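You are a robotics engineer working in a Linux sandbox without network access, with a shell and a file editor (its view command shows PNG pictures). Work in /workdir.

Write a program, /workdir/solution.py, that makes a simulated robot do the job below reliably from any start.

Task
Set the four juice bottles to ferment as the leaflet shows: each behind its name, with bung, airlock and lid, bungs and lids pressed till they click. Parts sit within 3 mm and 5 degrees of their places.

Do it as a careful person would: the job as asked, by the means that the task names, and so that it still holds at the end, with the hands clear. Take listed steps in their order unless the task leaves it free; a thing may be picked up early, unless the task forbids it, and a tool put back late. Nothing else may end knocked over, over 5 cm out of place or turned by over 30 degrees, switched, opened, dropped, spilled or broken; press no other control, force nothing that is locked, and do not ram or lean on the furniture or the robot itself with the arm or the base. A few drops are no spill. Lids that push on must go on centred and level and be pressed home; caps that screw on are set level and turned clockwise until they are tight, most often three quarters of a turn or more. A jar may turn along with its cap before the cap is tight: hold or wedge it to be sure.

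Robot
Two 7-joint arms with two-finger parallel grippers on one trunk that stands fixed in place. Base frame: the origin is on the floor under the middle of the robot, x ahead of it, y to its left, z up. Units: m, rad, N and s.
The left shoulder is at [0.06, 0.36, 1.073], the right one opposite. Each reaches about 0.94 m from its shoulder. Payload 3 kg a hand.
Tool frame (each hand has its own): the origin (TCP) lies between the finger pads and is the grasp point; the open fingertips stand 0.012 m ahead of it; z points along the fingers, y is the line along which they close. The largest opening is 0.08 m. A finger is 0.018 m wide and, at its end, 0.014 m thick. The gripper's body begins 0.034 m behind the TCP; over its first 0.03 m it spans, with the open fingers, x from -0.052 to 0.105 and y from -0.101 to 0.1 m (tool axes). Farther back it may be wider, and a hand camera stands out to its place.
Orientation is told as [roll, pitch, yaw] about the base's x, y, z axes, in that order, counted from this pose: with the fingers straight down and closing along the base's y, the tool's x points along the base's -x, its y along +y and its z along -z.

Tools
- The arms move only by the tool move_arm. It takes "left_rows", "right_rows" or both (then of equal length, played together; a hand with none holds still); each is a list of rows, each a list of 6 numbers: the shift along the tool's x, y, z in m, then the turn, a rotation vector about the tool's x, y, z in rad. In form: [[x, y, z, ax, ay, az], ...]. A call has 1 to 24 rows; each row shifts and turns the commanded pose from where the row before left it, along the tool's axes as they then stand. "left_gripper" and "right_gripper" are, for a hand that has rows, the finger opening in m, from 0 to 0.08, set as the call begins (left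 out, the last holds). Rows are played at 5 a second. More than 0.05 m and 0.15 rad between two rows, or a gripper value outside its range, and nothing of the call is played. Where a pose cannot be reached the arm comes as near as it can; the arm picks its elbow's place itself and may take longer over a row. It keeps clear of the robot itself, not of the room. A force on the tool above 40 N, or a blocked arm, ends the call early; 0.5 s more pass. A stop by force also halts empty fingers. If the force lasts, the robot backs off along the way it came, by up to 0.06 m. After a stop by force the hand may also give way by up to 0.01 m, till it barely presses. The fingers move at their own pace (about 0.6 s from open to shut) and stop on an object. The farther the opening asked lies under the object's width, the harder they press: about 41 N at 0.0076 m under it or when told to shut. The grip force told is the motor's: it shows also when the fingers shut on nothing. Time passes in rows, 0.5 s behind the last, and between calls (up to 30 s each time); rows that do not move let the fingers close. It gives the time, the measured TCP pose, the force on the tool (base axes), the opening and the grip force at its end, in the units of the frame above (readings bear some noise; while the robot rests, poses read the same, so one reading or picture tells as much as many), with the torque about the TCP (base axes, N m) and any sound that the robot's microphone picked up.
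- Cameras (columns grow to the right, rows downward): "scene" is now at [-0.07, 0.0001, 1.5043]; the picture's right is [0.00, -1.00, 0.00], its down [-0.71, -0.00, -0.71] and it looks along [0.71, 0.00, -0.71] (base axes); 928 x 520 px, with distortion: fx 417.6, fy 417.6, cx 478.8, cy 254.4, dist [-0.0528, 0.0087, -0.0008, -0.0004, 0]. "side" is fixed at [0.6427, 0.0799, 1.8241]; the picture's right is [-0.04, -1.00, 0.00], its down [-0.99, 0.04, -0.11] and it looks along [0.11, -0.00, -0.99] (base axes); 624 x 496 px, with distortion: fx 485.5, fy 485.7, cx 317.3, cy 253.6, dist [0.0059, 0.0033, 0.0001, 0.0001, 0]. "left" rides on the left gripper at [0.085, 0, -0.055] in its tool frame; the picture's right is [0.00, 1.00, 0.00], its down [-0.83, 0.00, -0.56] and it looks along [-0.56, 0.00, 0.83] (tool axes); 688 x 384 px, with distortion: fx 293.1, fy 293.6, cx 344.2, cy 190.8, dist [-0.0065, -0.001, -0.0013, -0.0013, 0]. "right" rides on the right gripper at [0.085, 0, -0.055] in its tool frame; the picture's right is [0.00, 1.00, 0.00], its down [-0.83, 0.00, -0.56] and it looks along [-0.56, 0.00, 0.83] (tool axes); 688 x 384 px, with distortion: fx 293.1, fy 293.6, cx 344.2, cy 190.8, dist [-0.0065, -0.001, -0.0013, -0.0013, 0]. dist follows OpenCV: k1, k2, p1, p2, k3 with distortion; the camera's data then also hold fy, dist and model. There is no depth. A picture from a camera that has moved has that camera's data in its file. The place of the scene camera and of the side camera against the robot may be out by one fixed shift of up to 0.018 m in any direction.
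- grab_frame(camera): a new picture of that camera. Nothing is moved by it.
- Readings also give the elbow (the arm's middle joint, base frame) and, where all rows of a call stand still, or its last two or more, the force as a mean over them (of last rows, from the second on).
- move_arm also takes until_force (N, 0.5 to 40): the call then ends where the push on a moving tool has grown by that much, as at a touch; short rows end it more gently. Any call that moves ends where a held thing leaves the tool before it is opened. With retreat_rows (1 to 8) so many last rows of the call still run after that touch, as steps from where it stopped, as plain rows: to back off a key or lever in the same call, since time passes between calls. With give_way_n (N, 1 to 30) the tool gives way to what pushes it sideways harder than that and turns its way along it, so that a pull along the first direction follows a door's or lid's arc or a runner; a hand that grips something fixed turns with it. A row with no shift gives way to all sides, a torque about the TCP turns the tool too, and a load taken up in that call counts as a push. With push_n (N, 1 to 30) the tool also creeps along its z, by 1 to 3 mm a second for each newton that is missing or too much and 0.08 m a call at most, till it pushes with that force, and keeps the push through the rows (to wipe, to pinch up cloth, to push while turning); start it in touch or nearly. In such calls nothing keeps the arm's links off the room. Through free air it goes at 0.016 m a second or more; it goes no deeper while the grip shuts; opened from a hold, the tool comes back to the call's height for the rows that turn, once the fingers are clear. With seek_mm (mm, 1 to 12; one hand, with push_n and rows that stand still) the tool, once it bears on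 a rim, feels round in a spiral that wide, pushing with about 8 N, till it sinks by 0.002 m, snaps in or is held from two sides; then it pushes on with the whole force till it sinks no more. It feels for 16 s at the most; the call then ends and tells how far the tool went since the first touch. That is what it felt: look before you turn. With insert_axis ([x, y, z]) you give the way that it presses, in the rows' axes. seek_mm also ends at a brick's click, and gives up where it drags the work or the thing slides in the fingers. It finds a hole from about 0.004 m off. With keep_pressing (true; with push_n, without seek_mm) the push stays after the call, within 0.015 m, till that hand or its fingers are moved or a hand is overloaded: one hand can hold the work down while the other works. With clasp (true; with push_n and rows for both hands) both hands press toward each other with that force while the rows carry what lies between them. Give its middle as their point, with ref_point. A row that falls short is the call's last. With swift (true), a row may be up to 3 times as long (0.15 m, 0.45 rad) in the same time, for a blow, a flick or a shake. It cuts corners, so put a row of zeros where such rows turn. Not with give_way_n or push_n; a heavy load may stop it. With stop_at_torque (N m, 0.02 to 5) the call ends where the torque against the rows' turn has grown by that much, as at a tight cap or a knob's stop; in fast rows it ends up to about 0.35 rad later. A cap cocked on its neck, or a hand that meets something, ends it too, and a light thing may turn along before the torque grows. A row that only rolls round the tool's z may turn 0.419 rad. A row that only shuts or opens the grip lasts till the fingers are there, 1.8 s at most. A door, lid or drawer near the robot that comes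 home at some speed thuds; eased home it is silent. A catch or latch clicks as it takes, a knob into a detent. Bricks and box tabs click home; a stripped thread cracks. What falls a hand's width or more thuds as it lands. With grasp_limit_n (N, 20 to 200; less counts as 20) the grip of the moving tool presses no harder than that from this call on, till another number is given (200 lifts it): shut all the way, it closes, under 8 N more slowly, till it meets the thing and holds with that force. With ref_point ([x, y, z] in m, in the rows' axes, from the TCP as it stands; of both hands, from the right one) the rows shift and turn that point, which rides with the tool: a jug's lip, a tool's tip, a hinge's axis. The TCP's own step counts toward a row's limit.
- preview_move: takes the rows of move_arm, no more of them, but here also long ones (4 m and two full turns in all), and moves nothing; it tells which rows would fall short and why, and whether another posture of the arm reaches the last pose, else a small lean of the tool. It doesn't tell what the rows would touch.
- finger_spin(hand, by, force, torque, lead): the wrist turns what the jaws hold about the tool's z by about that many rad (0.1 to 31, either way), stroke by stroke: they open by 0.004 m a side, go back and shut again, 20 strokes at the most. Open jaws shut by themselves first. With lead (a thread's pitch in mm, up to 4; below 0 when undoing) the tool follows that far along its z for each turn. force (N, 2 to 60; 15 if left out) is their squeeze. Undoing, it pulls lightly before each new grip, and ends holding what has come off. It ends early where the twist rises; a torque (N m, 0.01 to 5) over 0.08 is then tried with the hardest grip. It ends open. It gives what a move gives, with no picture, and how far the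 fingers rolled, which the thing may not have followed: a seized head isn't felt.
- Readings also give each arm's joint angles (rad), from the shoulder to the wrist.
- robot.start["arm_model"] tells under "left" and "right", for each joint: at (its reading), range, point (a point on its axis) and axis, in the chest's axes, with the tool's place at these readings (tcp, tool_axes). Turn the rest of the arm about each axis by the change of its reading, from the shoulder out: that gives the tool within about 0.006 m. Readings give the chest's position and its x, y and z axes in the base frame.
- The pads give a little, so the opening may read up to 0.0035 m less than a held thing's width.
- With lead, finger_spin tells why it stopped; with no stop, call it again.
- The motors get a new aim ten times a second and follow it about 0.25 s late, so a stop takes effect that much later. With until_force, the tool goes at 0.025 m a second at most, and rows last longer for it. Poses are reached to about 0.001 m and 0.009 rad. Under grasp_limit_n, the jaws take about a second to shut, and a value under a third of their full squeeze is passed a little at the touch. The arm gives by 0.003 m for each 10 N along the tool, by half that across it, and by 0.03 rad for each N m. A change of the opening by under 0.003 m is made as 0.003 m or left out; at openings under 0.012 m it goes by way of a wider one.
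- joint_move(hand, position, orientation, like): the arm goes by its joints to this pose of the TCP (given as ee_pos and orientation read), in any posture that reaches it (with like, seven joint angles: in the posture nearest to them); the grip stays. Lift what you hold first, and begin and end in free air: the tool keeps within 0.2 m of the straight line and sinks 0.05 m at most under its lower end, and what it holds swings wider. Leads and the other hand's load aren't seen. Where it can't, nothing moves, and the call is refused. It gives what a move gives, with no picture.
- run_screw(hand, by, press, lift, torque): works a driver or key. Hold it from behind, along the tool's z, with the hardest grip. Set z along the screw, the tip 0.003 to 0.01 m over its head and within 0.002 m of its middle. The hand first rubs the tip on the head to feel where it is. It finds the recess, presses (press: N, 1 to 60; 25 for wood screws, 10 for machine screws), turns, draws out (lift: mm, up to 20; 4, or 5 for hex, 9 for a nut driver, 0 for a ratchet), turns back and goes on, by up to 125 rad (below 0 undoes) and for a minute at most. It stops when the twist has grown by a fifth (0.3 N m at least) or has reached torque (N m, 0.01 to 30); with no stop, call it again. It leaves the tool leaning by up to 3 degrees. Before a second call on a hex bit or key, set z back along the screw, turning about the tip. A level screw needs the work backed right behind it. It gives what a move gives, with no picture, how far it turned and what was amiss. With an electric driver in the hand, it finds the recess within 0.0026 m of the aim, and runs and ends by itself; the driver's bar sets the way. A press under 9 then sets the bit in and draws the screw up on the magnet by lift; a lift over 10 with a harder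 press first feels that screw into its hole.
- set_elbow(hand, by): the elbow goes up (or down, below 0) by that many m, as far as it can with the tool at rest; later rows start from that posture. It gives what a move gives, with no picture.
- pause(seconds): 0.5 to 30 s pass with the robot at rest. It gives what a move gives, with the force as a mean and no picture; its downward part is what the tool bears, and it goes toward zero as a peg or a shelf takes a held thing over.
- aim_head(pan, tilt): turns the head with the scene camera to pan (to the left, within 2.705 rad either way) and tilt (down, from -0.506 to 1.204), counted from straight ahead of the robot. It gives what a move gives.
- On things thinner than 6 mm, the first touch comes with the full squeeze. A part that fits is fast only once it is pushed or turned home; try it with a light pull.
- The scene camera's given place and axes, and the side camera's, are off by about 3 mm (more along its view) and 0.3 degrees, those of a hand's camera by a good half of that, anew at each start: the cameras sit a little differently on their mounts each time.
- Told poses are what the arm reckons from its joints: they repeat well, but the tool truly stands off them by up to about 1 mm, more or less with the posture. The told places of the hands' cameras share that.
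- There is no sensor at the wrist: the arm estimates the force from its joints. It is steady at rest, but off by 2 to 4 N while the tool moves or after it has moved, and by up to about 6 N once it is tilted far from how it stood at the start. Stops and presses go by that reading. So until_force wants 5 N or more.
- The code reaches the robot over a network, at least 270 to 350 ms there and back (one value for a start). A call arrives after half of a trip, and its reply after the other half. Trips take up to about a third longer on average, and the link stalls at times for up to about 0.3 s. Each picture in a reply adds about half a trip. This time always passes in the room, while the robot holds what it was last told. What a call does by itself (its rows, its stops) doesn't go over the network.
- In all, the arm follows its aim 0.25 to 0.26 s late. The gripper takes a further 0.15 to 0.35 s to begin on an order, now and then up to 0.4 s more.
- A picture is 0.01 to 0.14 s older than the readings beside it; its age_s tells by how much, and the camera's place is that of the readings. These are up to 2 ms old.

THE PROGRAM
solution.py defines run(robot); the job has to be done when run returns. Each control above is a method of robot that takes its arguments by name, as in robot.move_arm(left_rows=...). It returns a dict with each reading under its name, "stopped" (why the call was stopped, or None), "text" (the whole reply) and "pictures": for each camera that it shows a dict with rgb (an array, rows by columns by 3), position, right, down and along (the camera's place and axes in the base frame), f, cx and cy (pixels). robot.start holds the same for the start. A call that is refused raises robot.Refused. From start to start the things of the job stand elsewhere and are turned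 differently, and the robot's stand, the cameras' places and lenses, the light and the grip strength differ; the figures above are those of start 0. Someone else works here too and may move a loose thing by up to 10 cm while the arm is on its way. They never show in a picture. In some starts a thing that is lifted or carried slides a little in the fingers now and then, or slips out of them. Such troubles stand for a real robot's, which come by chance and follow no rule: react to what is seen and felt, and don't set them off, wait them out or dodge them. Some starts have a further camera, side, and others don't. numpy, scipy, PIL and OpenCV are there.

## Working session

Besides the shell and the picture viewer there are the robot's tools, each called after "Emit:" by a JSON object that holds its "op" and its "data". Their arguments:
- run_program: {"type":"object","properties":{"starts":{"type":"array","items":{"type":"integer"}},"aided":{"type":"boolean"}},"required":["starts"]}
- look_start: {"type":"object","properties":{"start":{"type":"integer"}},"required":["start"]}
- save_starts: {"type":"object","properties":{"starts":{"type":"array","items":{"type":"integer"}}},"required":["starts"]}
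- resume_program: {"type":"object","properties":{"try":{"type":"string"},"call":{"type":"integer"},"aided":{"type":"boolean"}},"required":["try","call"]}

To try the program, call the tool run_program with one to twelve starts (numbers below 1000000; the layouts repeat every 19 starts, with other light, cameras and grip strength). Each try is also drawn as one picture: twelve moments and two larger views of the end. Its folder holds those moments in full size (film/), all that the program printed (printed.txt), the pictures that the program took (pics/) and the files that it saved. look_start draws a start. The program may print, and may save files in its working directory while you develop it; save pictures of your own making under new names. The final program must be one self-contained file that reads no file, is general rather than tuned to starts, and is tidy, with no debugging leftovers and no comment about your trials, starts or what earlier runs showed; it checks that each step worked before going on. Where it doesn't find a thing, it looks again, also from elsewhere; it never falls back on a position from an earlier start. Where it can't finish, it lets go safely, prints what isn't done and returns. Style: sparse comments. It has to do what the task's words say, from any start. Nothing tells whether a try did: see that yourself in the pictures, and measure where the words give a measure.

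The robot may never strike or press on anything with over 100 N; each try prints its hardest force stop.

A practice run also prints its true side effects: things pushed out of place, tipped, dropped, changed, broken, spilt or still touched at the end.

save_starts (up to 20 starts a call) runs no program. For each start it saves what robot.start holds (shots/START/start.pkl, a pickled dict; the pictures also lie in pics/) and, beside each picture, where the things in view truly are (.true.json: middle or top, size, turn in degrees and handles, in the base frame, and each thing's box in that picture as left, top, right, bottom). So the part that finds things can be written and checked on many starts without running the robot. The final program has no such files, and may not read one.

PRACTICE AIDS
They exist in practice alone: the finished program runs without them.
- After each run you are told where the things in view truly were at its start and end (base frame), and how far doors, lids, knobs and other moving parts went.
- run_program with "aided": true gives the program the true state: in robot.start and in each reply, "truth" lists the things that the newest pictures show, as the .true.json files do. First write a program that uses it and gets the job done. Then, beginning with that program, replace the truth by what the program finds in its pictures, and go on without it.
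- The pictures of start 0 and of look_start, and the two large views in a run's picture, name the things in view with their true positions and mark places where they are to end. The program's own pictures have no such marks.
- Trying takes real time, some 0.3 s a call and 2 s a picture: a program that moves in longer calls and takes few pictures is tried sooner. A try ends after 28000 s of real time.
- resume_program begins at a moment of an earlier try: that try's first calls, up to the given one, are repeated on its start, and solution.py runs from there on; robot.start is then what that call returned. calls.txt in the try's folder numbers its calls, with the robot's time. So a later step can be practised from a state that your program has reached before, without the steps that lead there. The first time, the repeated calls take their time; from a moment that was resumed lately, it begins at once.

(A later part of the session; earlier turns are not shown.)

Emit:
{"op": "run_program", "data": {"starts": [116,117,120,123,128,130,131,132], "aided": true}}

```text
start 116: the program ran to its end; ended at 695 s after 367 calls; force stops 0; side effects: none; picture: runs/011_start116/film.png
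truly, at the start (base frame, m): oak bottle stand middle [0.717, 0.028, 0.742], turned 0.0 degrees; apple juice bottle middle [0.677, 0.303, 0.803], turned -88.0 degrees; clear airlock middle [0.605, -0.387, 0.769], turned -89.0 degrees; pear juice bottle middle [0.564, 0.314, 0.803], turned -1.0 degrees; clear airlock middle [0.668, -0.386, 0.769], turned -89.0 degrees; plum juice bottle middle [0.68, 0.207, 0.803], turned -88.0 degrees; clear airlock middle [0.731, -0.385, 0.769], turned -89.0 degrees; cherry juice bottle middle [0.584, 0.204, 0.803], turned -88.0 degrees; clear airlock middle [0.794, -0.384, 0.769], turned -89.0 degrees; bored bung middle [0.603, -0.263, 0.741], turned -89.0 degrees; white airlock lid middle [0.604, -0.325, 0.735], turned -89.0 degrees; bored bung middle [0.666, -0.262, 0.741], turned -89.0 degrees; white airlock lid middle [0.667, -0.324, 0.735], turned -89.0 degrees; bored bung middle [0.718, -0.258, 0.741], turned -159.0 degrees; white airlock lid middle [0.73, -0.323, 0.735], turned -89.0 degrees; bored bung middle [0.784, -0.242, 0.741], turned -144.0 degrees
truly, at the end (base frame, m): oak bottle stand middle [0.717, 0.028, 0.742], turned 0.0 degrees; apple juice bottle middle [0.603, 0.028, 0.805], turned -108.0 degrees; clear airlock middle [0.832, 0.029, 0.911], turned -149.0 degrees; pear juice bottle middle [0.679, 0.029, 0.805], turned -21.0 degrees; clear airlock middle [0.603, 0.028, 0.911], turned -49.0 degrees; plum juice bottle middle [0.756, 0.027, 0.805], turned -108.0 degrees; clear airlock middle [0.679, 0.029, 0.911], turned -39.0 degrees; cherry juice bottle middle [0.832, 0.029, 0.805], turned -8.0 degrees; clear airlock middle [0.756, 0.027, 0.911], turned -109.0 degrees; bored bung middle [0.832, 0.029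, 0.881], turned -79.0 degrees; white airlock lid middle [0.832, 0.029, 0.947], turned 61.0 degrees; bored bung middle [0.603, 0.028, 0.881], turned -68.0 degrees; white airlock lid middle [0.603, 0.028, 0.947], turned -89.0 degrees; bored bung middle [0.679, 0.029, 0.881], turned -129.0 degrees; white airlock lid middle [0.679, 0.029, 0.947], turned -149.0 degrees; bored bung middle [0.756, 0.027, 0.881], turned -64.0 degrees
Looking again: the lid is not where it was
All four bottles are set to ferment.
[367 694s] end, real 995 s

start 117: the program ran to its end; ended at 700 s after 373 calls; force stops 0; side effects: none; picture: runs/011_start117/film.png
truly, at the start (base frame, m): oak bottle stand middle [0.72, 0.031, 0.742], turned 143.0 degrees; apple juice bottle middle [0.749, 0.359, 0.803], turned -99.0 degrees; clear airlock middle [0.603, -0.276, 0.769], turned -93.0 degrees; pear juice bottle middle [0.655, 0.373, 0.803], turned -99.0 degrees; clear airlock middle [0.666, -0.279, 0.769], turned -93.0 degrees; plum juice bottle middle [0.735, 0.264, 0.803], turned -99.0 degrees; clear airlock middle [0.729, -0.282, 0.769], turned -93.0 degrees; cherry juice bottle middle [0.643, 0.269, 0.803], turned -165.0 degrees; clear airlock middle [0.792, -0.285, 0.769], turned -93.0 degrees; bored bung middle [0.609, -0.152, 0.741], turned -93.0 degrees; white airlock lid middle [0.606, -0.214, 0.735], turned -93.0 degrees; bored bung middle [0.656, -0.138, 0.741], turned 165.0 degrees; white airlock lid middle [0.669, -0.217, 0.735], turned -93.0 degrees; bored bung middle [0.717, -0.137, 0.741], turned -94.0 degrees; white airlock lid middle [0.732, -0.22, 0.735], turned -93.0 degrees; bored bung middle [0.788, -0.15, 0.741], turned -138.0 degrees
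truly, at the end (base frame, m): oak bottle stand middle [0.72, 0.031, 0.742], turned 143.0 degrees; apple juice bottle middle [0.81, -0.038, 0.805], turned 172.0 degrees; clear airlock middle [0.81, -0.038, 0.911], turned 67.0 degrees; pear juice bottle middle [0.75, 0.008, 0.805], turned -128.0 degrees; clear airlock middle [0.628, 0.099, 0.911], turned -23.0 degrees; plum juice bottle middle [0.688, 0.054, 0.805], turned -118.0 degrees; clear airlock middle [0.687, 0.054, 0.911], turned 7.0 degrees; cherry juice bottle middle [0.629, 0.099, 0.805], turned -175.0 degrees; clear airlock middle [0.751, 0.008, 0.911], turned -21.0 degrees; bored bung middle [0.75, 0.008, 0.881], turned -82.0 degrees; white airlock lid middle [0.81, -0.038, 0.947], turned 37.0 degrees; bored bung middle [0.81, -0.038, 0.881], turned -46.0 degrees; white airlock lid middle [0.687, 0.054, 0.947], turned 167.0 degrees; bored bung middle [0.688, 0.054, 0.881], turned -80.0 degrees; white airlock lid middle [0.628, 0.099, 0.947], turned -143.0 degrees; bored bung middle [0.629, 0.099, 0.881], turned -170.0 degrees
All four bottles are set to ferment.
[373 700s] end, real 1046 s

start 120: the program ran to its end; ended at 751 s after 383 calls; force stops 0; side effects: none; picture: runs/011_start120/film.png
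truly, at the start (base frame, m): oak bottle stand middle [0.783, 0.037, 0.742], turned -124.0 degrees; apple juice bottle middle [0.793, 0.388, 0.803], turned -79.0 degrees; clear airlock middle [0.667, -0.297, 0.769], turned -90.0 degrees; pear juice bottle middle [0.704, 0.355, 0.803], turned -176.0 degrees; clear airlock middle [0.73, -0.297, 0.769], turned -90.0 degrees; plum juice bottle middle [0.811, 0.294, 0.803], turned -79.0 degrees; clear airlock middle [0.794, -0.297, 0.769], turned -90.0 degrees; cherry juice bottle middle [0.717, 0.276, 0.803], turned -79.0 degrees; clear airlock middle [0.856, -0.297, 0.769], turned -90.0 degrees; bored bung middle [0.668, -0.173, 0.741], turned -90.0 degrees; white airlock lid middle [0.667, -0.235, 0.735], turned -90.0 degrees; bored bung middle [0.731, -0.173, 0.741], turned -90.0 degrees; white airlock lid middle [0.731, -0.235, 0.735], turned -90.0 degrees; bored bung middle [0.794, -0.173, 0.741], turned -90.0 degrees; white airlock lid middle [0.793, -0.235, 0.735], turned -90.0 degrees; bored bung middle [0.842, -0.165, 0.741], turned 90.0 degrees
truly, at the end (base frame, m): oak bottle stand middle [0.783, 0.037, 0.742], turned -124.0 degrees; apple juice bottle middle [0.847, 0.132, 0.805], turned -69.0 degrees; clear airlock middle [0.721, -0.058, 0.911], turned -121.0 degrees; pear juice bottle middle [0.804, 0.068, 0.805], turned 104.0 degrees; clear airlock middle [0.803, 0.068, 0.911], turned 150.0 degrees; plum juice bottle middle [0.763, 0.005, 0.805], turned -108.0 degrees; clear airlock middle [0.847, 0.132, 0.911], turned -30.0 degrees; cherry juice bottle middle [0.72, -0.058, 0.805], turned -159.0 degrees; clear airlock middle [0.763, 0.005, 0.911], turned -61.0 degrees; bored bung middle [0.847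, 0.132, 0.881], turned -40.0 degrees; white airlock lid middle [0.847, 0.132, 0.947], turned -100.0 degrees; bored bung middle [0.804, 0.068, 0.881], turned 143.0 degrees; white airlock lid middle [0.803, 0.068, 0.947], turned 150.0 degrees; bored bung middle [0.763, 0.005, 0.881], turned -42.0 degrees; white airlock lid middle [0.763, 0.005, 0.947], turned -20.0 degrees; bored bung middle [0.72, -0.058, 0.881], turned 97.0 degrees
All four bottles are set to ferment.
[383 751s] end, real 1139 s

start 123: the program ran to its end; ended at 716 s after 376 calls; force stops 0; side effects: none; picture: runs/011_start123/film.png
truly, at the start (base frame, m): oak bottle stand middle [0.663, 0.085, 0.742], turned 107.0 degrees; apple juice bottle middle [0.726, 0.421, 0.803], turned -104.0 degrees; clear airlock middle [0.617, -0.247, 0.769], turned -90.0 degrees; pear juice bottle middle [0.633, 0.445, 0.803], turned -104.0 degrees; clear airlock middle [0.68, -0.247, 0.769], turned -90.0 degrees; plum juice bottle middle [0.703, 0.328, 0.803], turned -104.0 degrees; clear airlock middle [0.743, -0.247, 0.769], turned -90.0 degrees; cherry juice bottle middle [0.61, 0.352, 0.803], turned -104.0 degrees; clear airlock middle [0.806, -0.247, 0.769], turned -90.0 degrees; bored bung middle [0.617, -0.123, 0.741], turned -90.0 degrees; white airlock lid middle [0.617, -0.185, 0.735], turned -90.0 degrees; bored bung middle [0.664, -0.123, 0.741], turned 14.0 degrees; white airlock lid middle [0.68, -0.185, 0.735], turned -90.0 degrees; bored bung middle [0.743, -0.123, 0.741], turned -90.0 degrees; white airlock lid middle [0.743, -0.185, 0.735], turned -90.0 degrees; bored bung middle [0.806, -0.123, 0.741], turned -90.0 degrees
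truly, at the end (base frame, m): oak bottle stand middle [0.663, 0.085, 0.742], turned 107.0 degrees; apple juice bottle middle [0.697, -0.024, 0.805], turned -144.0 degrees; clear airlock middle [0.697, -0.025, 0.911], turned -42.0 degrees; pear juice bottle middle [0.674, 0.048, 0.805], turned -144.0 degrees; clear airlock middle [0.674, 0.048, 0.911], turned -22.0 degrees; plum juice bottle middle [0.651, 0.12, 0.805], turned -125.0 degrees; clear airlock middle [0.651, 0.12, 0.911], turned -63.0 degrees; cherry juice bottle middle [0.629, 0.193, 0.805], turned -124.0 degrees; clear airlock middle [0.63, 0.193, 0.911], turned -88.0 degrees; bored bung middle [0.697, -0.024, 0.881], turned -98.0 degrees; white airlock lid middle [0.63, 0.193, 0.947], turned -30.0 degrees; bored bung middle [0.651, 0.12, 0.881], turned 13.0 degrees; white airlock lid middle [0.674, 0.048, 0.947], turned 180.0 degrees; bored bung middle [0.674, 0.048, 0.881], turned -80.0 degrees; white airlock lid middle [0.651, 0.12, 0.947], turned -90.0 degrees; bored bung middle [0.629, 0.193, 0.881], turned -93.0 degrees
Looking again: the part slipped out
All four bottles are set to ferment.
[376 716s] end, real 1052 s

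start 128: the program ran to its end; ended at 680 s after 359 calls; force stops 0; side effects: none; picture: runs/011_start128/film.png
truly, at the start (base frame, m): oak bottle stand middle [0.761, 0.0, 0.742], turned -107.0 degrees; apple juice bottle middle [0.792, 0.322, 0.803], turned -167.0 degrees; clear airlock middle [0.665, -0.329, 0.769], turned -93.0 degrees; pear juice bottle middle [0.68, 0.332, 0.803], turned -87.0 degrees; clear airlock middle [0.728, -0.332, 0.769], turned -93.0 degrees; plum juice bottle middle [0.78, 0.24, 0.803], turned -87.0 degrees; clear airlock middle [0.791, -0.335, 0.769], turned -93.0 degrees; cherry juice bottle middle [0.685, 0.236, 0.803], turned -87.0 degrees; clear airlock middle [0.854, -0.338, 0.769], turned -93.0 degrees; bored bung middle [0.687, -0.21, 0.741], turned -12.0 degrees; white airlock lid middle [0.668, -0.267, 0.735], turned -93.0 degrees; bored bung middle [0.734, -0.208, 0.741], turned -93.0 degrees; white airlock lid middle [0.731, -0.27, 0.735], turned -93.0 degrees; bored bung middle [0.797, -0.211, 0.741], turned -93.0 degrees; white airlock lid middle [0.803, -0.273, 0.735], turned -9.0 degrees; bored bung middle [0.86, -0.214, 0.741], turned -93.0 degrees
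truly, at the end (base frame, m): oak bottle stand middle [0.761, 0.0, 0.742], turned -107.0 degrees; apple juice bottle middle [0.794, 0.108, 0.805], turned 173.0 degrees; clear airlock middle [0.794, 0.109, 0.911], turned 7.0 degrees; pear juice bottle middle [0.772, 0.036, 0.805], turned -177.0 degrees; clear airlock middle [0.772, 0.036, 0.911], turned 46.0 degrees; plum juice bottle middle [0.75, -0.037, 0.805], turned -118.0 degrees; clear airlock middle [0.751, -0.038, 0.911], turned -63.0 degrees; cherry juice bottle middle [0.728, -0.108, 0.805], turned 104.0 degrees; clear airlock middle [0.727, -0.108, 0.911], turned -73.0 degrees; bored bung middle [0.75, -0.037, 0.881], turned -4.0 degrees; white airlock lid middle [0.794, 0.109, 0.947], turned 62.0 degrees; bored bung middle [0.728, -0.108, 0.881], turned -132.0 degrees; white airlock lid middle [0.772, 0.036, 0.947], turned 36.0 degrees; bored bung middle [0.794, 0.108, 0.881], turned -172.0 degrees; white airlock lid middle [0.751, -0.038, 0.947], turned -8.0 degrees; bored bung middle [0.772, 0.036, 0.881], turned -52.0 degrees
All four bottles are set to ferment.
[359 680s] end, real 1059 s

start 130: the program ran to its end; ended at 745 s after 382 calls; force stops 0; side effects: none; picture: runs/011_start130/film.png
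truly, at the start (base frame, m): oak bottle stand middle [0.731, 0.049, 0.742], turned 42.0 degrees; apple juice bottle middle [0.755, 0.405, 0.803], turned -78.0 degrees; clear airlock middle [0.641, -0.276, 0.769], turned -92.0 degrees; pear juice bottle middle [0.661, 0.386, 0.803], turned -78.0 degrees; clear airlock middle [0.68, -0.323, 0.735], turned 157.0 degrees; plum juice bottle middle [0.774, 0.311, 0.803], turned -78.0 degrees; clear airlock middle [0.767, -0.28, 0.769], turned -92.0 degrees; cherry juice bottle middle [0.694, 0.285, 0.803], turned -151.0 degrees; clear airlock middle [0.83, -0.282, 0.769], turned -92.0 degrees; bored bung middle [0.645, -0.152, 0.741], turned -92.0 degrees; white airlock lid middle [0.643, -0.214, 0.735], turned -92.0 degrees; bored bung middle [0.708, -0.154, 0.741], turned -92.0 degrees; white airlock lid middle [0.706, -0.216, 0.735], turned -92.0 degrees; bored bung middle [0.77, -0.156, 0.741], turned -92.0 degrees; white airlock lid middle [0.769, -0.218, 0.735], turned -92.0 degrees; bored bung middle [0.833, -0.158, 0.741], turned -92.0 degrees
truly, at the end (base frame, m): oak bottle stand middle [0.731, 0.049, 0.742], turned 42.0 degrees; apple juice bottle middle [0.647, -0.029, 0.805], turned -98.0 degrees; clear airlock middle [0.816, 0.125, 0.911], turned -121.0 degrees; pear juice bottle middle [0.703, 0.022, 0.805], turned -107.0 degrees; clear airlock middle [0.759, 0.074, 0.911], turned 34.0 degrees; plum juice bottle middle [0.759, 0.074, 0.805], turned -98.0 degrees; clear airlock middle [0.703, 0.022, 0.911], turned -4.0 degrees; cherry juice bottle middle [0.816, 0.125, 0.805], turned -101.0 degrees; clear airlock middle [0.647, -0.029, 0.911], turned -93.0 degrees; bored bung middle [0.816, 0.125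, 0.881], turned -86.0 degrees; white airlock lid middle [0.816, 0.125, 0.947], turned -61.0 degrees; bored bung middle [0.759, 0.074, 0.881], turned 108.0 degrees; white airlock lid middle [0.647, -0.029, 0.947], turned -102.0 degrees; bored bung middle [0.703, 0.022, 0.881], turned -151.0 degrees; white airlock lid middle [0.703, 0.022, 0.947], turned -102.0 degrees; bored bung middle [0.647, -0.029, 0.881], turned -131.0 degrees
All four bottles are set to ferment.
[382 745s] end, real 1128 s

start 131: the program ran to its end; ended at 723 s after 380 calls; force stops 0; side effects: none; picture: runs/011_start131/film.png
truly, at the start (base frame, m): oak bottle stand middle [0.736, 0.069, 0.742], turned -136.0 degrees; apple juice bottle middle [0.702, 0.423, 0.803], turned -77.0 degrees; clear airlock middle [0.617, -0.247, 0.769], turned -90.0 degrees; pear juice bottle middle [0.609, 0.401, 0.803], turned -77.0 degrees; clear airlock middle [0.68, -0.247, 0.769], turned -90.0 degrees; plum juice bottle middle [0.713, 0.337, 0.803], turned 125.0 degrees; clear airlock middle [0.744, -0.247, 0.769], turned -90.0 degrees; cherry juice bottle middle [0.631, 0.307, 0.803], turned -77.0 degrees; clear airlock middle [0.806, -0.247, 0.769], turned -90.0 degrees; bored bung middle [0.618, -0.123, 0.741], turned -90.0 degrees; white airlock lid middle [0.618, -0.185, 0.735], turned -90.0 degrees; bored bung middle [0.681, -0.123, 0.741], turned -90.0 degrees; white airlock lid middle [0.681, -0.185, 0.735], turned -90.0 degrees; bored bung middle [0.744, -0.123, 0.741], turned -90.0 degrees; white airlock lid middle [0.743, -0.185, 0.735], turned -90.0 degrees; bored bung middle [0.799, -0.11, 0.741], turned 106.0 degrees
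truly, at the end (base frame, m): oak bottle stand middle [0.736, 0.069, 0.742], turned -136.0 degrees; apple juice bottle middle [0.818, 0.148, 0.805], turned -165.0 degrees; clear airlock middle [0.764, 0.095, 0.911], turned -120.0 degrees; pear juice bottle middle [0.764, 0.095, 0.805], turned -96.0 degrees; clear airlock middle [0.654, -0.012, 0.911], turned -71.0 degrees; plum juice bottle middle [0.709, 0.043, 0.805], turned 95.0 degrees; clear airlock middle [0.818, 0.148, 0.911], turned -61.0 degrees; cherry juice bottle middle [0.654, -0.011, 0.805], turned -96.0 degrees; clear airlock middle [0.708, 0.043, 0.911], turned -71.0 degrees; bored bung middle [0.818, 0.148, 0.881], turned 95.0 degrees; white airlock lid middle [0.818, 0.148, 0.947], turned -70.0 degrees; bored bung middle [0.764, 0.095, 0.881], turned -69.0 degrees; white airlock lid middle [0.654, -0.012, 0.947], turned -60.0 degrees; bored bung middle [0.654, -0.011, 0.881], turned -130.0 degrees; white airlock lid middle [0.708, 0.043, 0.947], turned -100.0 degrees; bored bung middle [0.709, 0.043, 0.881], turned 102.0 degrees
All four bottles are set to ferment.
[380 723s] end, real 1076 s

start 132: the program ran to its end; ended at 647 s after 309 calls; force stops 0; side effects: none; picture: runs/011_start132/film.png
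truly, at the start (base frame, m): oak bottle stand middle [0.703, 0.092, 0.742], turned 164.0 degrees; apple juice bottle middle [0.69, 0.394, 0.803], turned 67.0 degrees; clear airlock middle [0.618, -0.297, 0.769], turned -90.0 degrees; pear juice bottle middle [0.584, 0.406, 0.803], turned -87.0 degrees; clear airlock middle [0.681, -0.297, 0.769], turned -90.0 degrees; plum juice bottle middle [0.693, 0.299, 0.803], turned -180.0 degrees; clear airlock middle [0.718, -0.341, 0.735], turned 153.0 degrees; cherry juice bottle middle [0.589, 0.31, 0.803], turned -87.0 degrees; clear airlock middle [0.807, -0.297, 0.769], turned -90.0 degrees; bored bung middle [0.618, -0.173, 0.741], turned -90.0 degrees; white airlock lid middle [0.618, -0.235, 0.735], turned -90.0 degrees; bored bung middle [0.681, -0.173, 0.741], turned -90.0 degrees; white airlock lid middle [0.681, -0.235, 0.735], turned -90.0 degrees; bored bung middle [0.744, -0.173, 0.741], turned -90.0 degrees; white airlock lid middle [0.744, -0.235, 0.735], turned -90.0 degrees; bored bung middle [0.816, -0.166, 0.741], turned 88.0 degrees
truly, at the end (base frame, m): oak bottle stand middle [0.703, 0.092, 0.742], turned 164.0 degrees; apple juice bottle middle [0.812, 0.061, 0.805], turned -22.0 degrees; clear airlock middle [0.666, 0.103, 0.911], turned 39.0 degrees; pear juice bottle middle [0.739, 0.082, 0.805], turned -57.0 degrees; clear airlock middle [0.812, 0.061, 0.911], turned 119.0 degrees; plum juice bottle middle [0.666, 0.103, 0.805], turned 169.0 degrees; clear airlock middle [0.718, -0.341, 0.735], turned 153.0 degrees; cherry juice bottle middle [0.593, 0.123, 0.805], turned -97.0 degrees; clear airlock middle [0.738, 0.081, 0.911], turned -99.0 degrees; bored bung middle [0.812, 0.061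, 0.881], turned -91.0 degrees; white airlock lid middle [0.618, -0.235, 0.735], turned -90.0 degrees; bored bung middle [0.593, 0.123, 0.881], turned -68.0 degrees; white airlock lid middle [0.681, -0.235, 0.735], turned -90.0 degrees; bored bung middle [0.666, 0.103, 0.881], turned -68.0 degrees; white airlock lid middle [0.744, -0.235, 0.735], turned -90.0 degrees; bored bung middle [0.739, 0.082, 0.881], turned 89.0 degrees
Not done: cherry airlock, apple lid, pear lid, plum lid, cherry lid
Traceback (most recent call last):
  File "solution.py", line 1949, in run
    worker.work()
    ~~~~~~~~~~~^^
  File "solution.py", line 1763, in work
    self.survey(thorough=True)
    ~~~~~~~~~~~^^^^^^^^^^^^^^^
  File "solution.py", line 1532, in survey
    chart(views, world)
    ~~~~~^^^^^^^^^^^^^^
  File "solution.py", line 1849, in <lambda>
    f = lambda *a, **k: new(old, *a, **k)
                        ~~~^^^^^^^^^^^^^^
  File "solution.py", line 1893, in _
    old(views, world)
    ~~~^^^^^^^^^^^^^^
  File "solution.py", line 903, in chart
    find(AIRLOCK, views, world)
    ~~~~^^^^^^^^^^^^^^^^^^^^^^^
  File "solution.py", line 776, in find
    middle = match.model.middle
             ^^^^^^^^^^^^^^^^^^
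AttributeError: 'NoneType' object has no attribute 'middle'

[309 647s] end, real 888 s
```

```bash
cd /workdir; grep -E "CHART|TROUBLE|GONE|!!|SLID|BLOCKED|SILENT|NOT HOME" runs/011_*/notes.txt | sed 's/runs.011_start//; s/.notes.txt//; s/np.float64//g; s/array//g' | cut -c1-220; grep -c set_elbow runs/011*/calls.txt
```

```text
116:[14 23s] CHART 6 14s stand (([718. ,  28.7]), (-0.1)) missing [0, 0, 0, 0] stacked 0 []
116:[274 519s]   GONE lid None 1 e0.11 f0.01 s1.0 moved [0. 0. 0.] dz -0.0 tilt 0 err ?
116:[274 519s] TROUBLE the lid is not where it was
116:[288 545s] CHART 6 6s stand (([717.7,  28.8]), (-0.0)) missing [0, 0, 0, 0] stacked 13 []
116:[366 686s] CHART 6 5s stand (([717.7,  28.6]), (0.0)) missing [0, 0, 0, 0] stacked 16 []
117:[14 24s] CHART 6 15s stand (([718.7,  29.7]), (143.3)) missing [0, 0, 0, 0] stacked 0 []
117:[91 173s] NOT HOME [ 2.8 -1.3  0. ]
117:[372 692s] CHART 6 4s stand (([718.9,  30.1]), (143.2)) missing [0, 0, 0, 0] stacked 16 []
120:[14 26s] CHART 6 13s stand (([783.6,  37. ]), (56.4)) missing [0, 0, 0, 0] stacked 0 []
120:[382 743s] CHART 6 4s stand (([784.2,  36.7]), (56.1)) missing [0, 0, 0, 0] stacked 16 []
123:[14 24s] CHART 6 27s stand (([664.1,  84.2]), (107.5)) missing [0, 0, 0, 0] stacked 0 []
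123:[207 398s] !! move_arm stopped in row 5 (right hand): the held thing left the tool; the commanded pose is now the measured one  [([0.7453, -0.2457, 0.8362], [0.133, 0.738, 0.038, 1.602, -0.037, 0.801, 0.009])]
123:[207 398s] TROUBLE the part slipped out
123:[220 421s] CHART 6 5s stand (([663.5,  84.9]), (107.5)) missing [0, 0, 0, 0] stacked 9 []
123:[375 709s] CHART 6 4s stand (([663.8,  84.9]), (107.6)) missing [0, 0, 0, 0] stacked 16 []
128:[14 24s] CHART 6 21s stand (([761. ,  -1.3]), (72.7)) missing [0, 0, 0, 0] stacked 0 []
128:[358 673s] CHART 6 4s stand (([760.2,  -1. ]), (72.8)) missing [0, 0, 0, 0] stacked 16 []
130:[14 24s] CHART 6 37s stand (([732.1,  47.7]), (42.3)) missing [0, 0, 0, 0] stacked 0 [('airlock', ([ 677.1, -323.5,  735. ]), ([-4.5, -8.9,  0. ]))]
130:[202 407s] NOT HOME [0.1 4.2 0. ]
130:[289 581s] !! set_elbow None short []
130:[381 737s] CHART 6 4s stand (([731.7,  47.9]), (42.2)) missing [0, 0, 0, 0] stacked 16 []
131:[14 25s] CHART 6 22s stand (([736.5,  68.7]), (44.2)) missing [0, 0, 0, 0] stacked 0 []
131:[379 716s] CHART 6 4s stand (([736.4,  68.5]), (44.1)) missing [0, 0, 0, 0] stacked 16 []
132:[14 26s] CHART 6 31s stand (([702.5,  92. ]), (164.1)) missing [0, 0, 0, 0] stacked 0 [('airlock', ([930.3, 136.7, 735. ]), ([-2.5,  9.7,  0. ]))]
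132:[39 100s] NOT HOME [ 4.6 -0.7  0. ]
132:[57 130s] NOT HOME [ 4.4 -0.7  0. ]
132:[308 627s]   GONE airlock None 16 e0.24 f0.73 s9.0 moved [0. 0. 0.] dz -0.1 tilt 90 err ?
runs/011_start116/calls.txt:0
runs/011_start117/calls.txt:0
runs/011_start120/calls.txt:0
runs/011_start123/calls.txt:0
runs/011_start128/calls.txt:0
runs/011_start130/calls.txt:1
runs/011_start131/calls.txt:0
runs/011_start132/calls.txt:0
```

```bash
cd /workdir; sed -n 1,32p runs/011_start132/notes.txt | cut -c1-170; echo; grep -B10 -A9 "NOT HOME" runs/011_start117/notes.txt | cut -c1-170; grep -B7 -A5 "NOT HOME" runs/011_start130/notes.txt | cut -c1-170; grep -B3 -A3 "GONE" runs/011_start116/notes.txt | cut -c1-170; python3 dev/data.py /tmp/m.png 2 1 011_start132:3-14 011_start116:274 011_start132:39
```

```text
[14 26s] CHART 6 31s stand (array([702.5,  92. ]), np.float64(164.1)) missing [0, 0, 0, 0] stacked 0 [('airlock', array([930.3, 136.7, 735. ]), array([-2.5,  9.7,  0. ]))
[20 61s] NAMES ('apple', 'pear', 'plum', 'cherry') [('apple', array([689.2, 394. ])), ('pear', array([583.8, 405.2])), ('plum', array([692.6, 299.2])), ('cherry', array([
[20 61s] JOB bottle left 0 True cost 1.4 [689.2 394.  869.4] tilt 10 10 head 70 -20 open 0.052
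[23 70s]   see bottle None 1 e0.61 f0.95 s1.0 moved [0.4 0.1 0. ] dz -0.3 tilt 0 err [-0.3  0.1 -0. ] tilt 0
[25 72s]   see bottle None 1 e0.57 f0.93 s1.0 moved [0.4 0.2 0. ] dz -0.3 tilt 0 err [ 0.1  0.3 -0. ] tilt 0
[25 72s]   see bottle None 2 e0.58 f0.94 s2.0 moved [-0.1 -0.   0. ] dz -0.4 tilt 0 err [-0.   0.2 -0. ] tilt 0
[30 81s]   hold bottle e0.52 [ 0.3 -0.   0.4] pitch -0.0 w 0.0291 err [ 0.2 -0.4 -0.5] tilt 0
[32 87s]   hold bottle e0.53 [ 0.  -0.   0.1] pitch -0.0 w 0.0291 err [-0.3  0.  -0. ] tilt 0
[32 87s]   stand e0.67 s0.40 [-0.4  0. ] err [-0.9  0.   0.5] tilt 0
[34 90s]   hold bottle e0.50 [-0. -0. -0.] pitch -0.0 w 0.0291 err [-0.2  0.   0.4] tilt 0
[34 90s]   stand e0.60 s0.61 [ 0.  -0.1] err [-0.9 -0.1  0.5] tilt 0
[36 96s]   lower True 2 left -0.5 F [ 0.9  0.5 -0.3]
[39 100s]   see bottle 0 1 e0.52 f0.83 s0.8 moved [0.3 0.1 0.5] dz -0.3 tilt 0 err [ 0.8  0.1 -0. ] tilt 0
[39 100s]   stand e0.60 s0.31 [-3.5  0.8] err [-4.4  0.7  0.5] tilt 0
[39 100s] NOT HOME [ 4.6 -0.7  0. ]
[39 100s] JOB bottle left 0 True cost 1.3 [813.   61.1 871.4] tilt 10 10 head -20 -20 open 0.052
[41 102s]   see bottle 0 1 e0.56 f0.77 s0.8 moved [-0.6  0.1  0. ] dz -0.4 tilt 0 err [ 0.2  0.3 -0. ] tilt 0
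[43 104s]   see bottle 0 1 e0.52 f0.73 s0.8 moved [ 0.1 -0.4  0. ] dz -0.0 tilt 0 err [ 0.3 -0.2 -0. ] tilt 0
[43 104s]   see bottle 0 2 e0.51 f0.76 s1.6 moved [0.  0.1 0. ] dz -0.2 tilt 0 err [ 0.3 -0.1 -0. ] tilt 0
[48 114s]   hold bottle e0.51 [0.  0.  0.4] pitch -0.0 w 0.0289 err [ 0.4 -0.3 -0.1] tilt 0
[50 117s]   hold bottle e0.53 [-0.  -0.   0.3] pitch 0.0 w 0.0289 err [-0.3 -0.3 -1. ] tilt 0
[50 117s]   stand e0.54 s0.39 [ 3.6 -1. ] err [-0.7 -0.3  0.5] tilt 0
[52 119s]   hold bottle e0.51 [-0.  -0.  -0.2] pitch -0.0 w 0.0289 err [-0.1 -0.9 -1.6] tilt 0
[52 119s]   stand e0.63 s0.61 [-0.2  0. ] err [-0.9 -0.3  0.5] tilt 0
[54 126s]   lower True 2 left -0.6 F [ 0.4  0.9 -1. ]
[57 130s]   see bottle 0 1 e0.53 f0.83 s0.8 moved [0.2 0.6 0.6] dz -0.4 tilt 0 err [ 0.1  0.3 -0. ] tilt 0
[57 130s]   stand e0.59 s0.30 [-3.9  0.9] err [-4.8  0.6  0.5] tilt 0
[57 130s] NOT HOME [ 4.4 -0.7  0. ]
[57 130s] JOB bottle left 0 True cost 2.4 [812.3  61.1 872.4] tilt 20 20 head -50 -50 open 0.052
[59 133s]   see bottle 0 1 e0.58 f0.98 s0.8 moved [-0.   0.2  0. ] dz -0.1 tilt 0 err [ 0.1  0.4 -0. ] tilt 0
[61 136s]   see bottle 0 1 e0.55 f0.98 s0.8 moved [ 0.  -0.2  0. ] dz -0.2 tilt 0 err [ 0.1  0.2 -0. ] tilt 0
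[61 136s]   see bottle 0 2 e0.56 f0.99 s1.6 moved [0. 0. 0.] dz -0.2 tilt 0 err [ 0.1  0.2 -0. ] tilt 0

[77 149s]   see bottle None 1 e0.54 f0.68 s1.0 moved [0.2 0.3 0. ] dz -0.3 tilt 0 err [-0.7  0.1 -0. ] tilt 0
[77 149s]   see bottle None 2 e0.53 f0.68 s2.0 moved [-0.  -0.1  0. ] dz -0.2 tilt 0 err [-0.8 -0.  -0. ] tilt 0
[82 158s]   hold bottle e0.48 [-0.2 -0.   0.5] pitch 0.0 w 0.03 err [-1.2  0.4 -0.7] tilt 0
[84 161s]   hold bottle e0.50 [ 0.2 -0.  -0.1] pitch 0.2 w 0.03 err [-0.4  0.3  0.2] tilt 0
[84 161s]   stand e0.60 s0.43 [ 0.5 -0.1] err [-1.4 -0.5  0.5] tilt 0
[86 163s]   hold bottle e0.44 [-0.2  0.  -0.1] pitch -0.2 w 0.03 err [-0.3  0.1 -0.3] tilt 0
[86 163s]   stand e0.56 s0.60 [ 0.2 -0. ] err [-1.2 -0.5  0.5] tilt 0
[88 169s]   lower True 2 left -0.2 F [ 2.5  1.3 -1.7]
[91 173s]   see bottle 2 1 e0.49 f0.95 s0.8 moved [-0.6 -0.3  0.2] dz 0.2 tilt 0 err [-1.3  0.1 -0. ] tilt 0
[91 173s]   stand e0.34 s0.30 [-2.8  1.1] err [-4.   0.5  0.5] tilt 0
[91 173s] NOT HOME [ 2.8 -1.3  0. ]
[91 173s] JOB bottle left 2 True cost 0.0 [688.4  53.  870. ] tilt 0 0 head -30 -30 open 0.052
[93 175s]   see bottle 2 1 e0.48 f0.93 s0.8 moved [-0.2 -0.   0. ] dz -0.0 tilt 0 err [-1.5  0.1 -0. ] tilt 0
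[95 177s]   see bottle 2 1 e0.47 f0.95 s0.8 moved [ 0.4 -0.3  0. ] dz 0.0 tilt 0 err [-1.1 -0.2 -0. ] tilt 0
[95 177s]   see bottle 2 2 e0.47 f0.95 s1.6 moved [-0.1  0.1  0. ] dz 0.0 tilt 0 err [-1.3 -0.1 -0. ] tilt 0
[100 186s]   hold bottle e0.46 [-0.2 -0.   0.1] pitch -0.0 w 0.03 err [-0.3  0.7 -0.1] tilt 0
[102 189s]   hold bottle e0.48 [ 0.1  0.  -0. ] pitch 0.1 w 0.03 err [-1.   0.2 -0. ] tilt 0
[102 189s]   stand e0.32 s0.44 [ 2.6 -0.7] err [-1.4 -0.2  0.5] tilt 0
[104 192s]   hold bottle e0.44 [-0.1 -0.   0.1] pitch -0.1 w 0.03 err [-0.3  0.2  0.1] tilt 0
[104 192s]   stand e0.56 s0.59 [ 0.1 -0. ] err [-1.3 -0.2  0.5] tilt 0
[195 396s]   hold airlock e0.49 [-0.9 -0.  -1. ] pitch -0.0 w 0.0289 err [ 0.7 -0.1  0.5] tilt 0
[195 396s]   see bung 2 1 e0.66 f0.95 s0.8 moved [-0.2  0.1  0. ] dz -0.0 tilt 0 err [-0.1 -0.9 -0. ] tilt 0
[197 398s]   hold airlock e0.44 [-0. -0. -0.] pitch -0.0 w 0.0289 err [0.1 0.4 0.5] tilt 0
[197 398s]   see bung 2 1 e0.70 f0.96 s0.8 moved [-0.2  0.2 -0. ] dz 0.1 tilt 0 err [-0.2 -0.7 -0. ] tilt 0
[197 398s]   see bung 2 2 e0.66 f0.89 s1.7 moved [ 0.  -0.2 -0. ] dz 0.2 tilt 0 err [-0.2 -0.9 -0. ] tilt 0
[199 403s]   lower True 2 left 0.7 F [1.6 2.  5.9]
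[202 407s]   see airlock 2 1 e0.42 f0.99 s1.0 moved [-0.1  3.8 -0.7] dz -0.7 tilt 0 err [-0.   4.3 -0. ] tilt 0
[202 407s] NOT HOME [0.1 4.2 0. ]
[202 407s] JOB airlock left 2 True cost 0.1 [758.9  77.4 928. ] tilt 0 0 head -20 -20 open 0.044
[205 418s]   see airlock 2 1 e0.47 f0.99 s1.0 moved [ 0.9 -4.  -0. ] dz -0.1 tilt 0 err [ 0.9  0.3 -0. ] tilt 0
[207 420s]   see airlock 2 1 e0.48 f0.99 s1.0 moved [-0.5  0.1 -0. ] dz -0.3 tilt 1 err [ 0.4  0.5 -0. ] tilt 0
[207 420s]   see airlock 2 2 e0.46 f0.99 s2.0 moved [ 0.5 -0.2 -0. ] dz -0.8 tilt 1 err [ 0.9  0.3 -0. ] tilt 0
[212 430s]   hold airlock e0.35 [0.  0.  0.1] pitch -0.1 w 0.0299 err [ 0.9 -0.3  0.1] tilt 0
[269 507s]   see lid 3 1 e0.46 f0.99 s1.0 moved [ 0.1  0.6 -2.1] dz 1.3 tilt 0 err [ 0.4 -0.6 -0.5] tilt 0
[269 507s] JOB lid right 2 True cost 0.9 [ 794.2 -323.2  742.9] tilt 10 10 head -50 30 open 0.051
[272 517s]   see lid None 1 e0.57 f0.97 s1.0 moved [-1.5  0.   0. ] dz 0.2 tilt 0 err ?
[274 519s]   GONE lid None 1 e0.11 f0.01 s1.0 moved [0. 0. 0.] dz -0.0 tilt 0 err ?
[274 519s] TROUBLE the lid is not where it was
[288 545s] CHART 6 6s stand (array([717.7,  28.8]), np.float64(-0.0)) missing [0, 0, 0, 0] stacked 13 []
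[288 545s] JOB lid right 2 True cost 0.8 [ 794.5 -265.1  742.9] tilt 10 10 head 60 30 open 0.051
```

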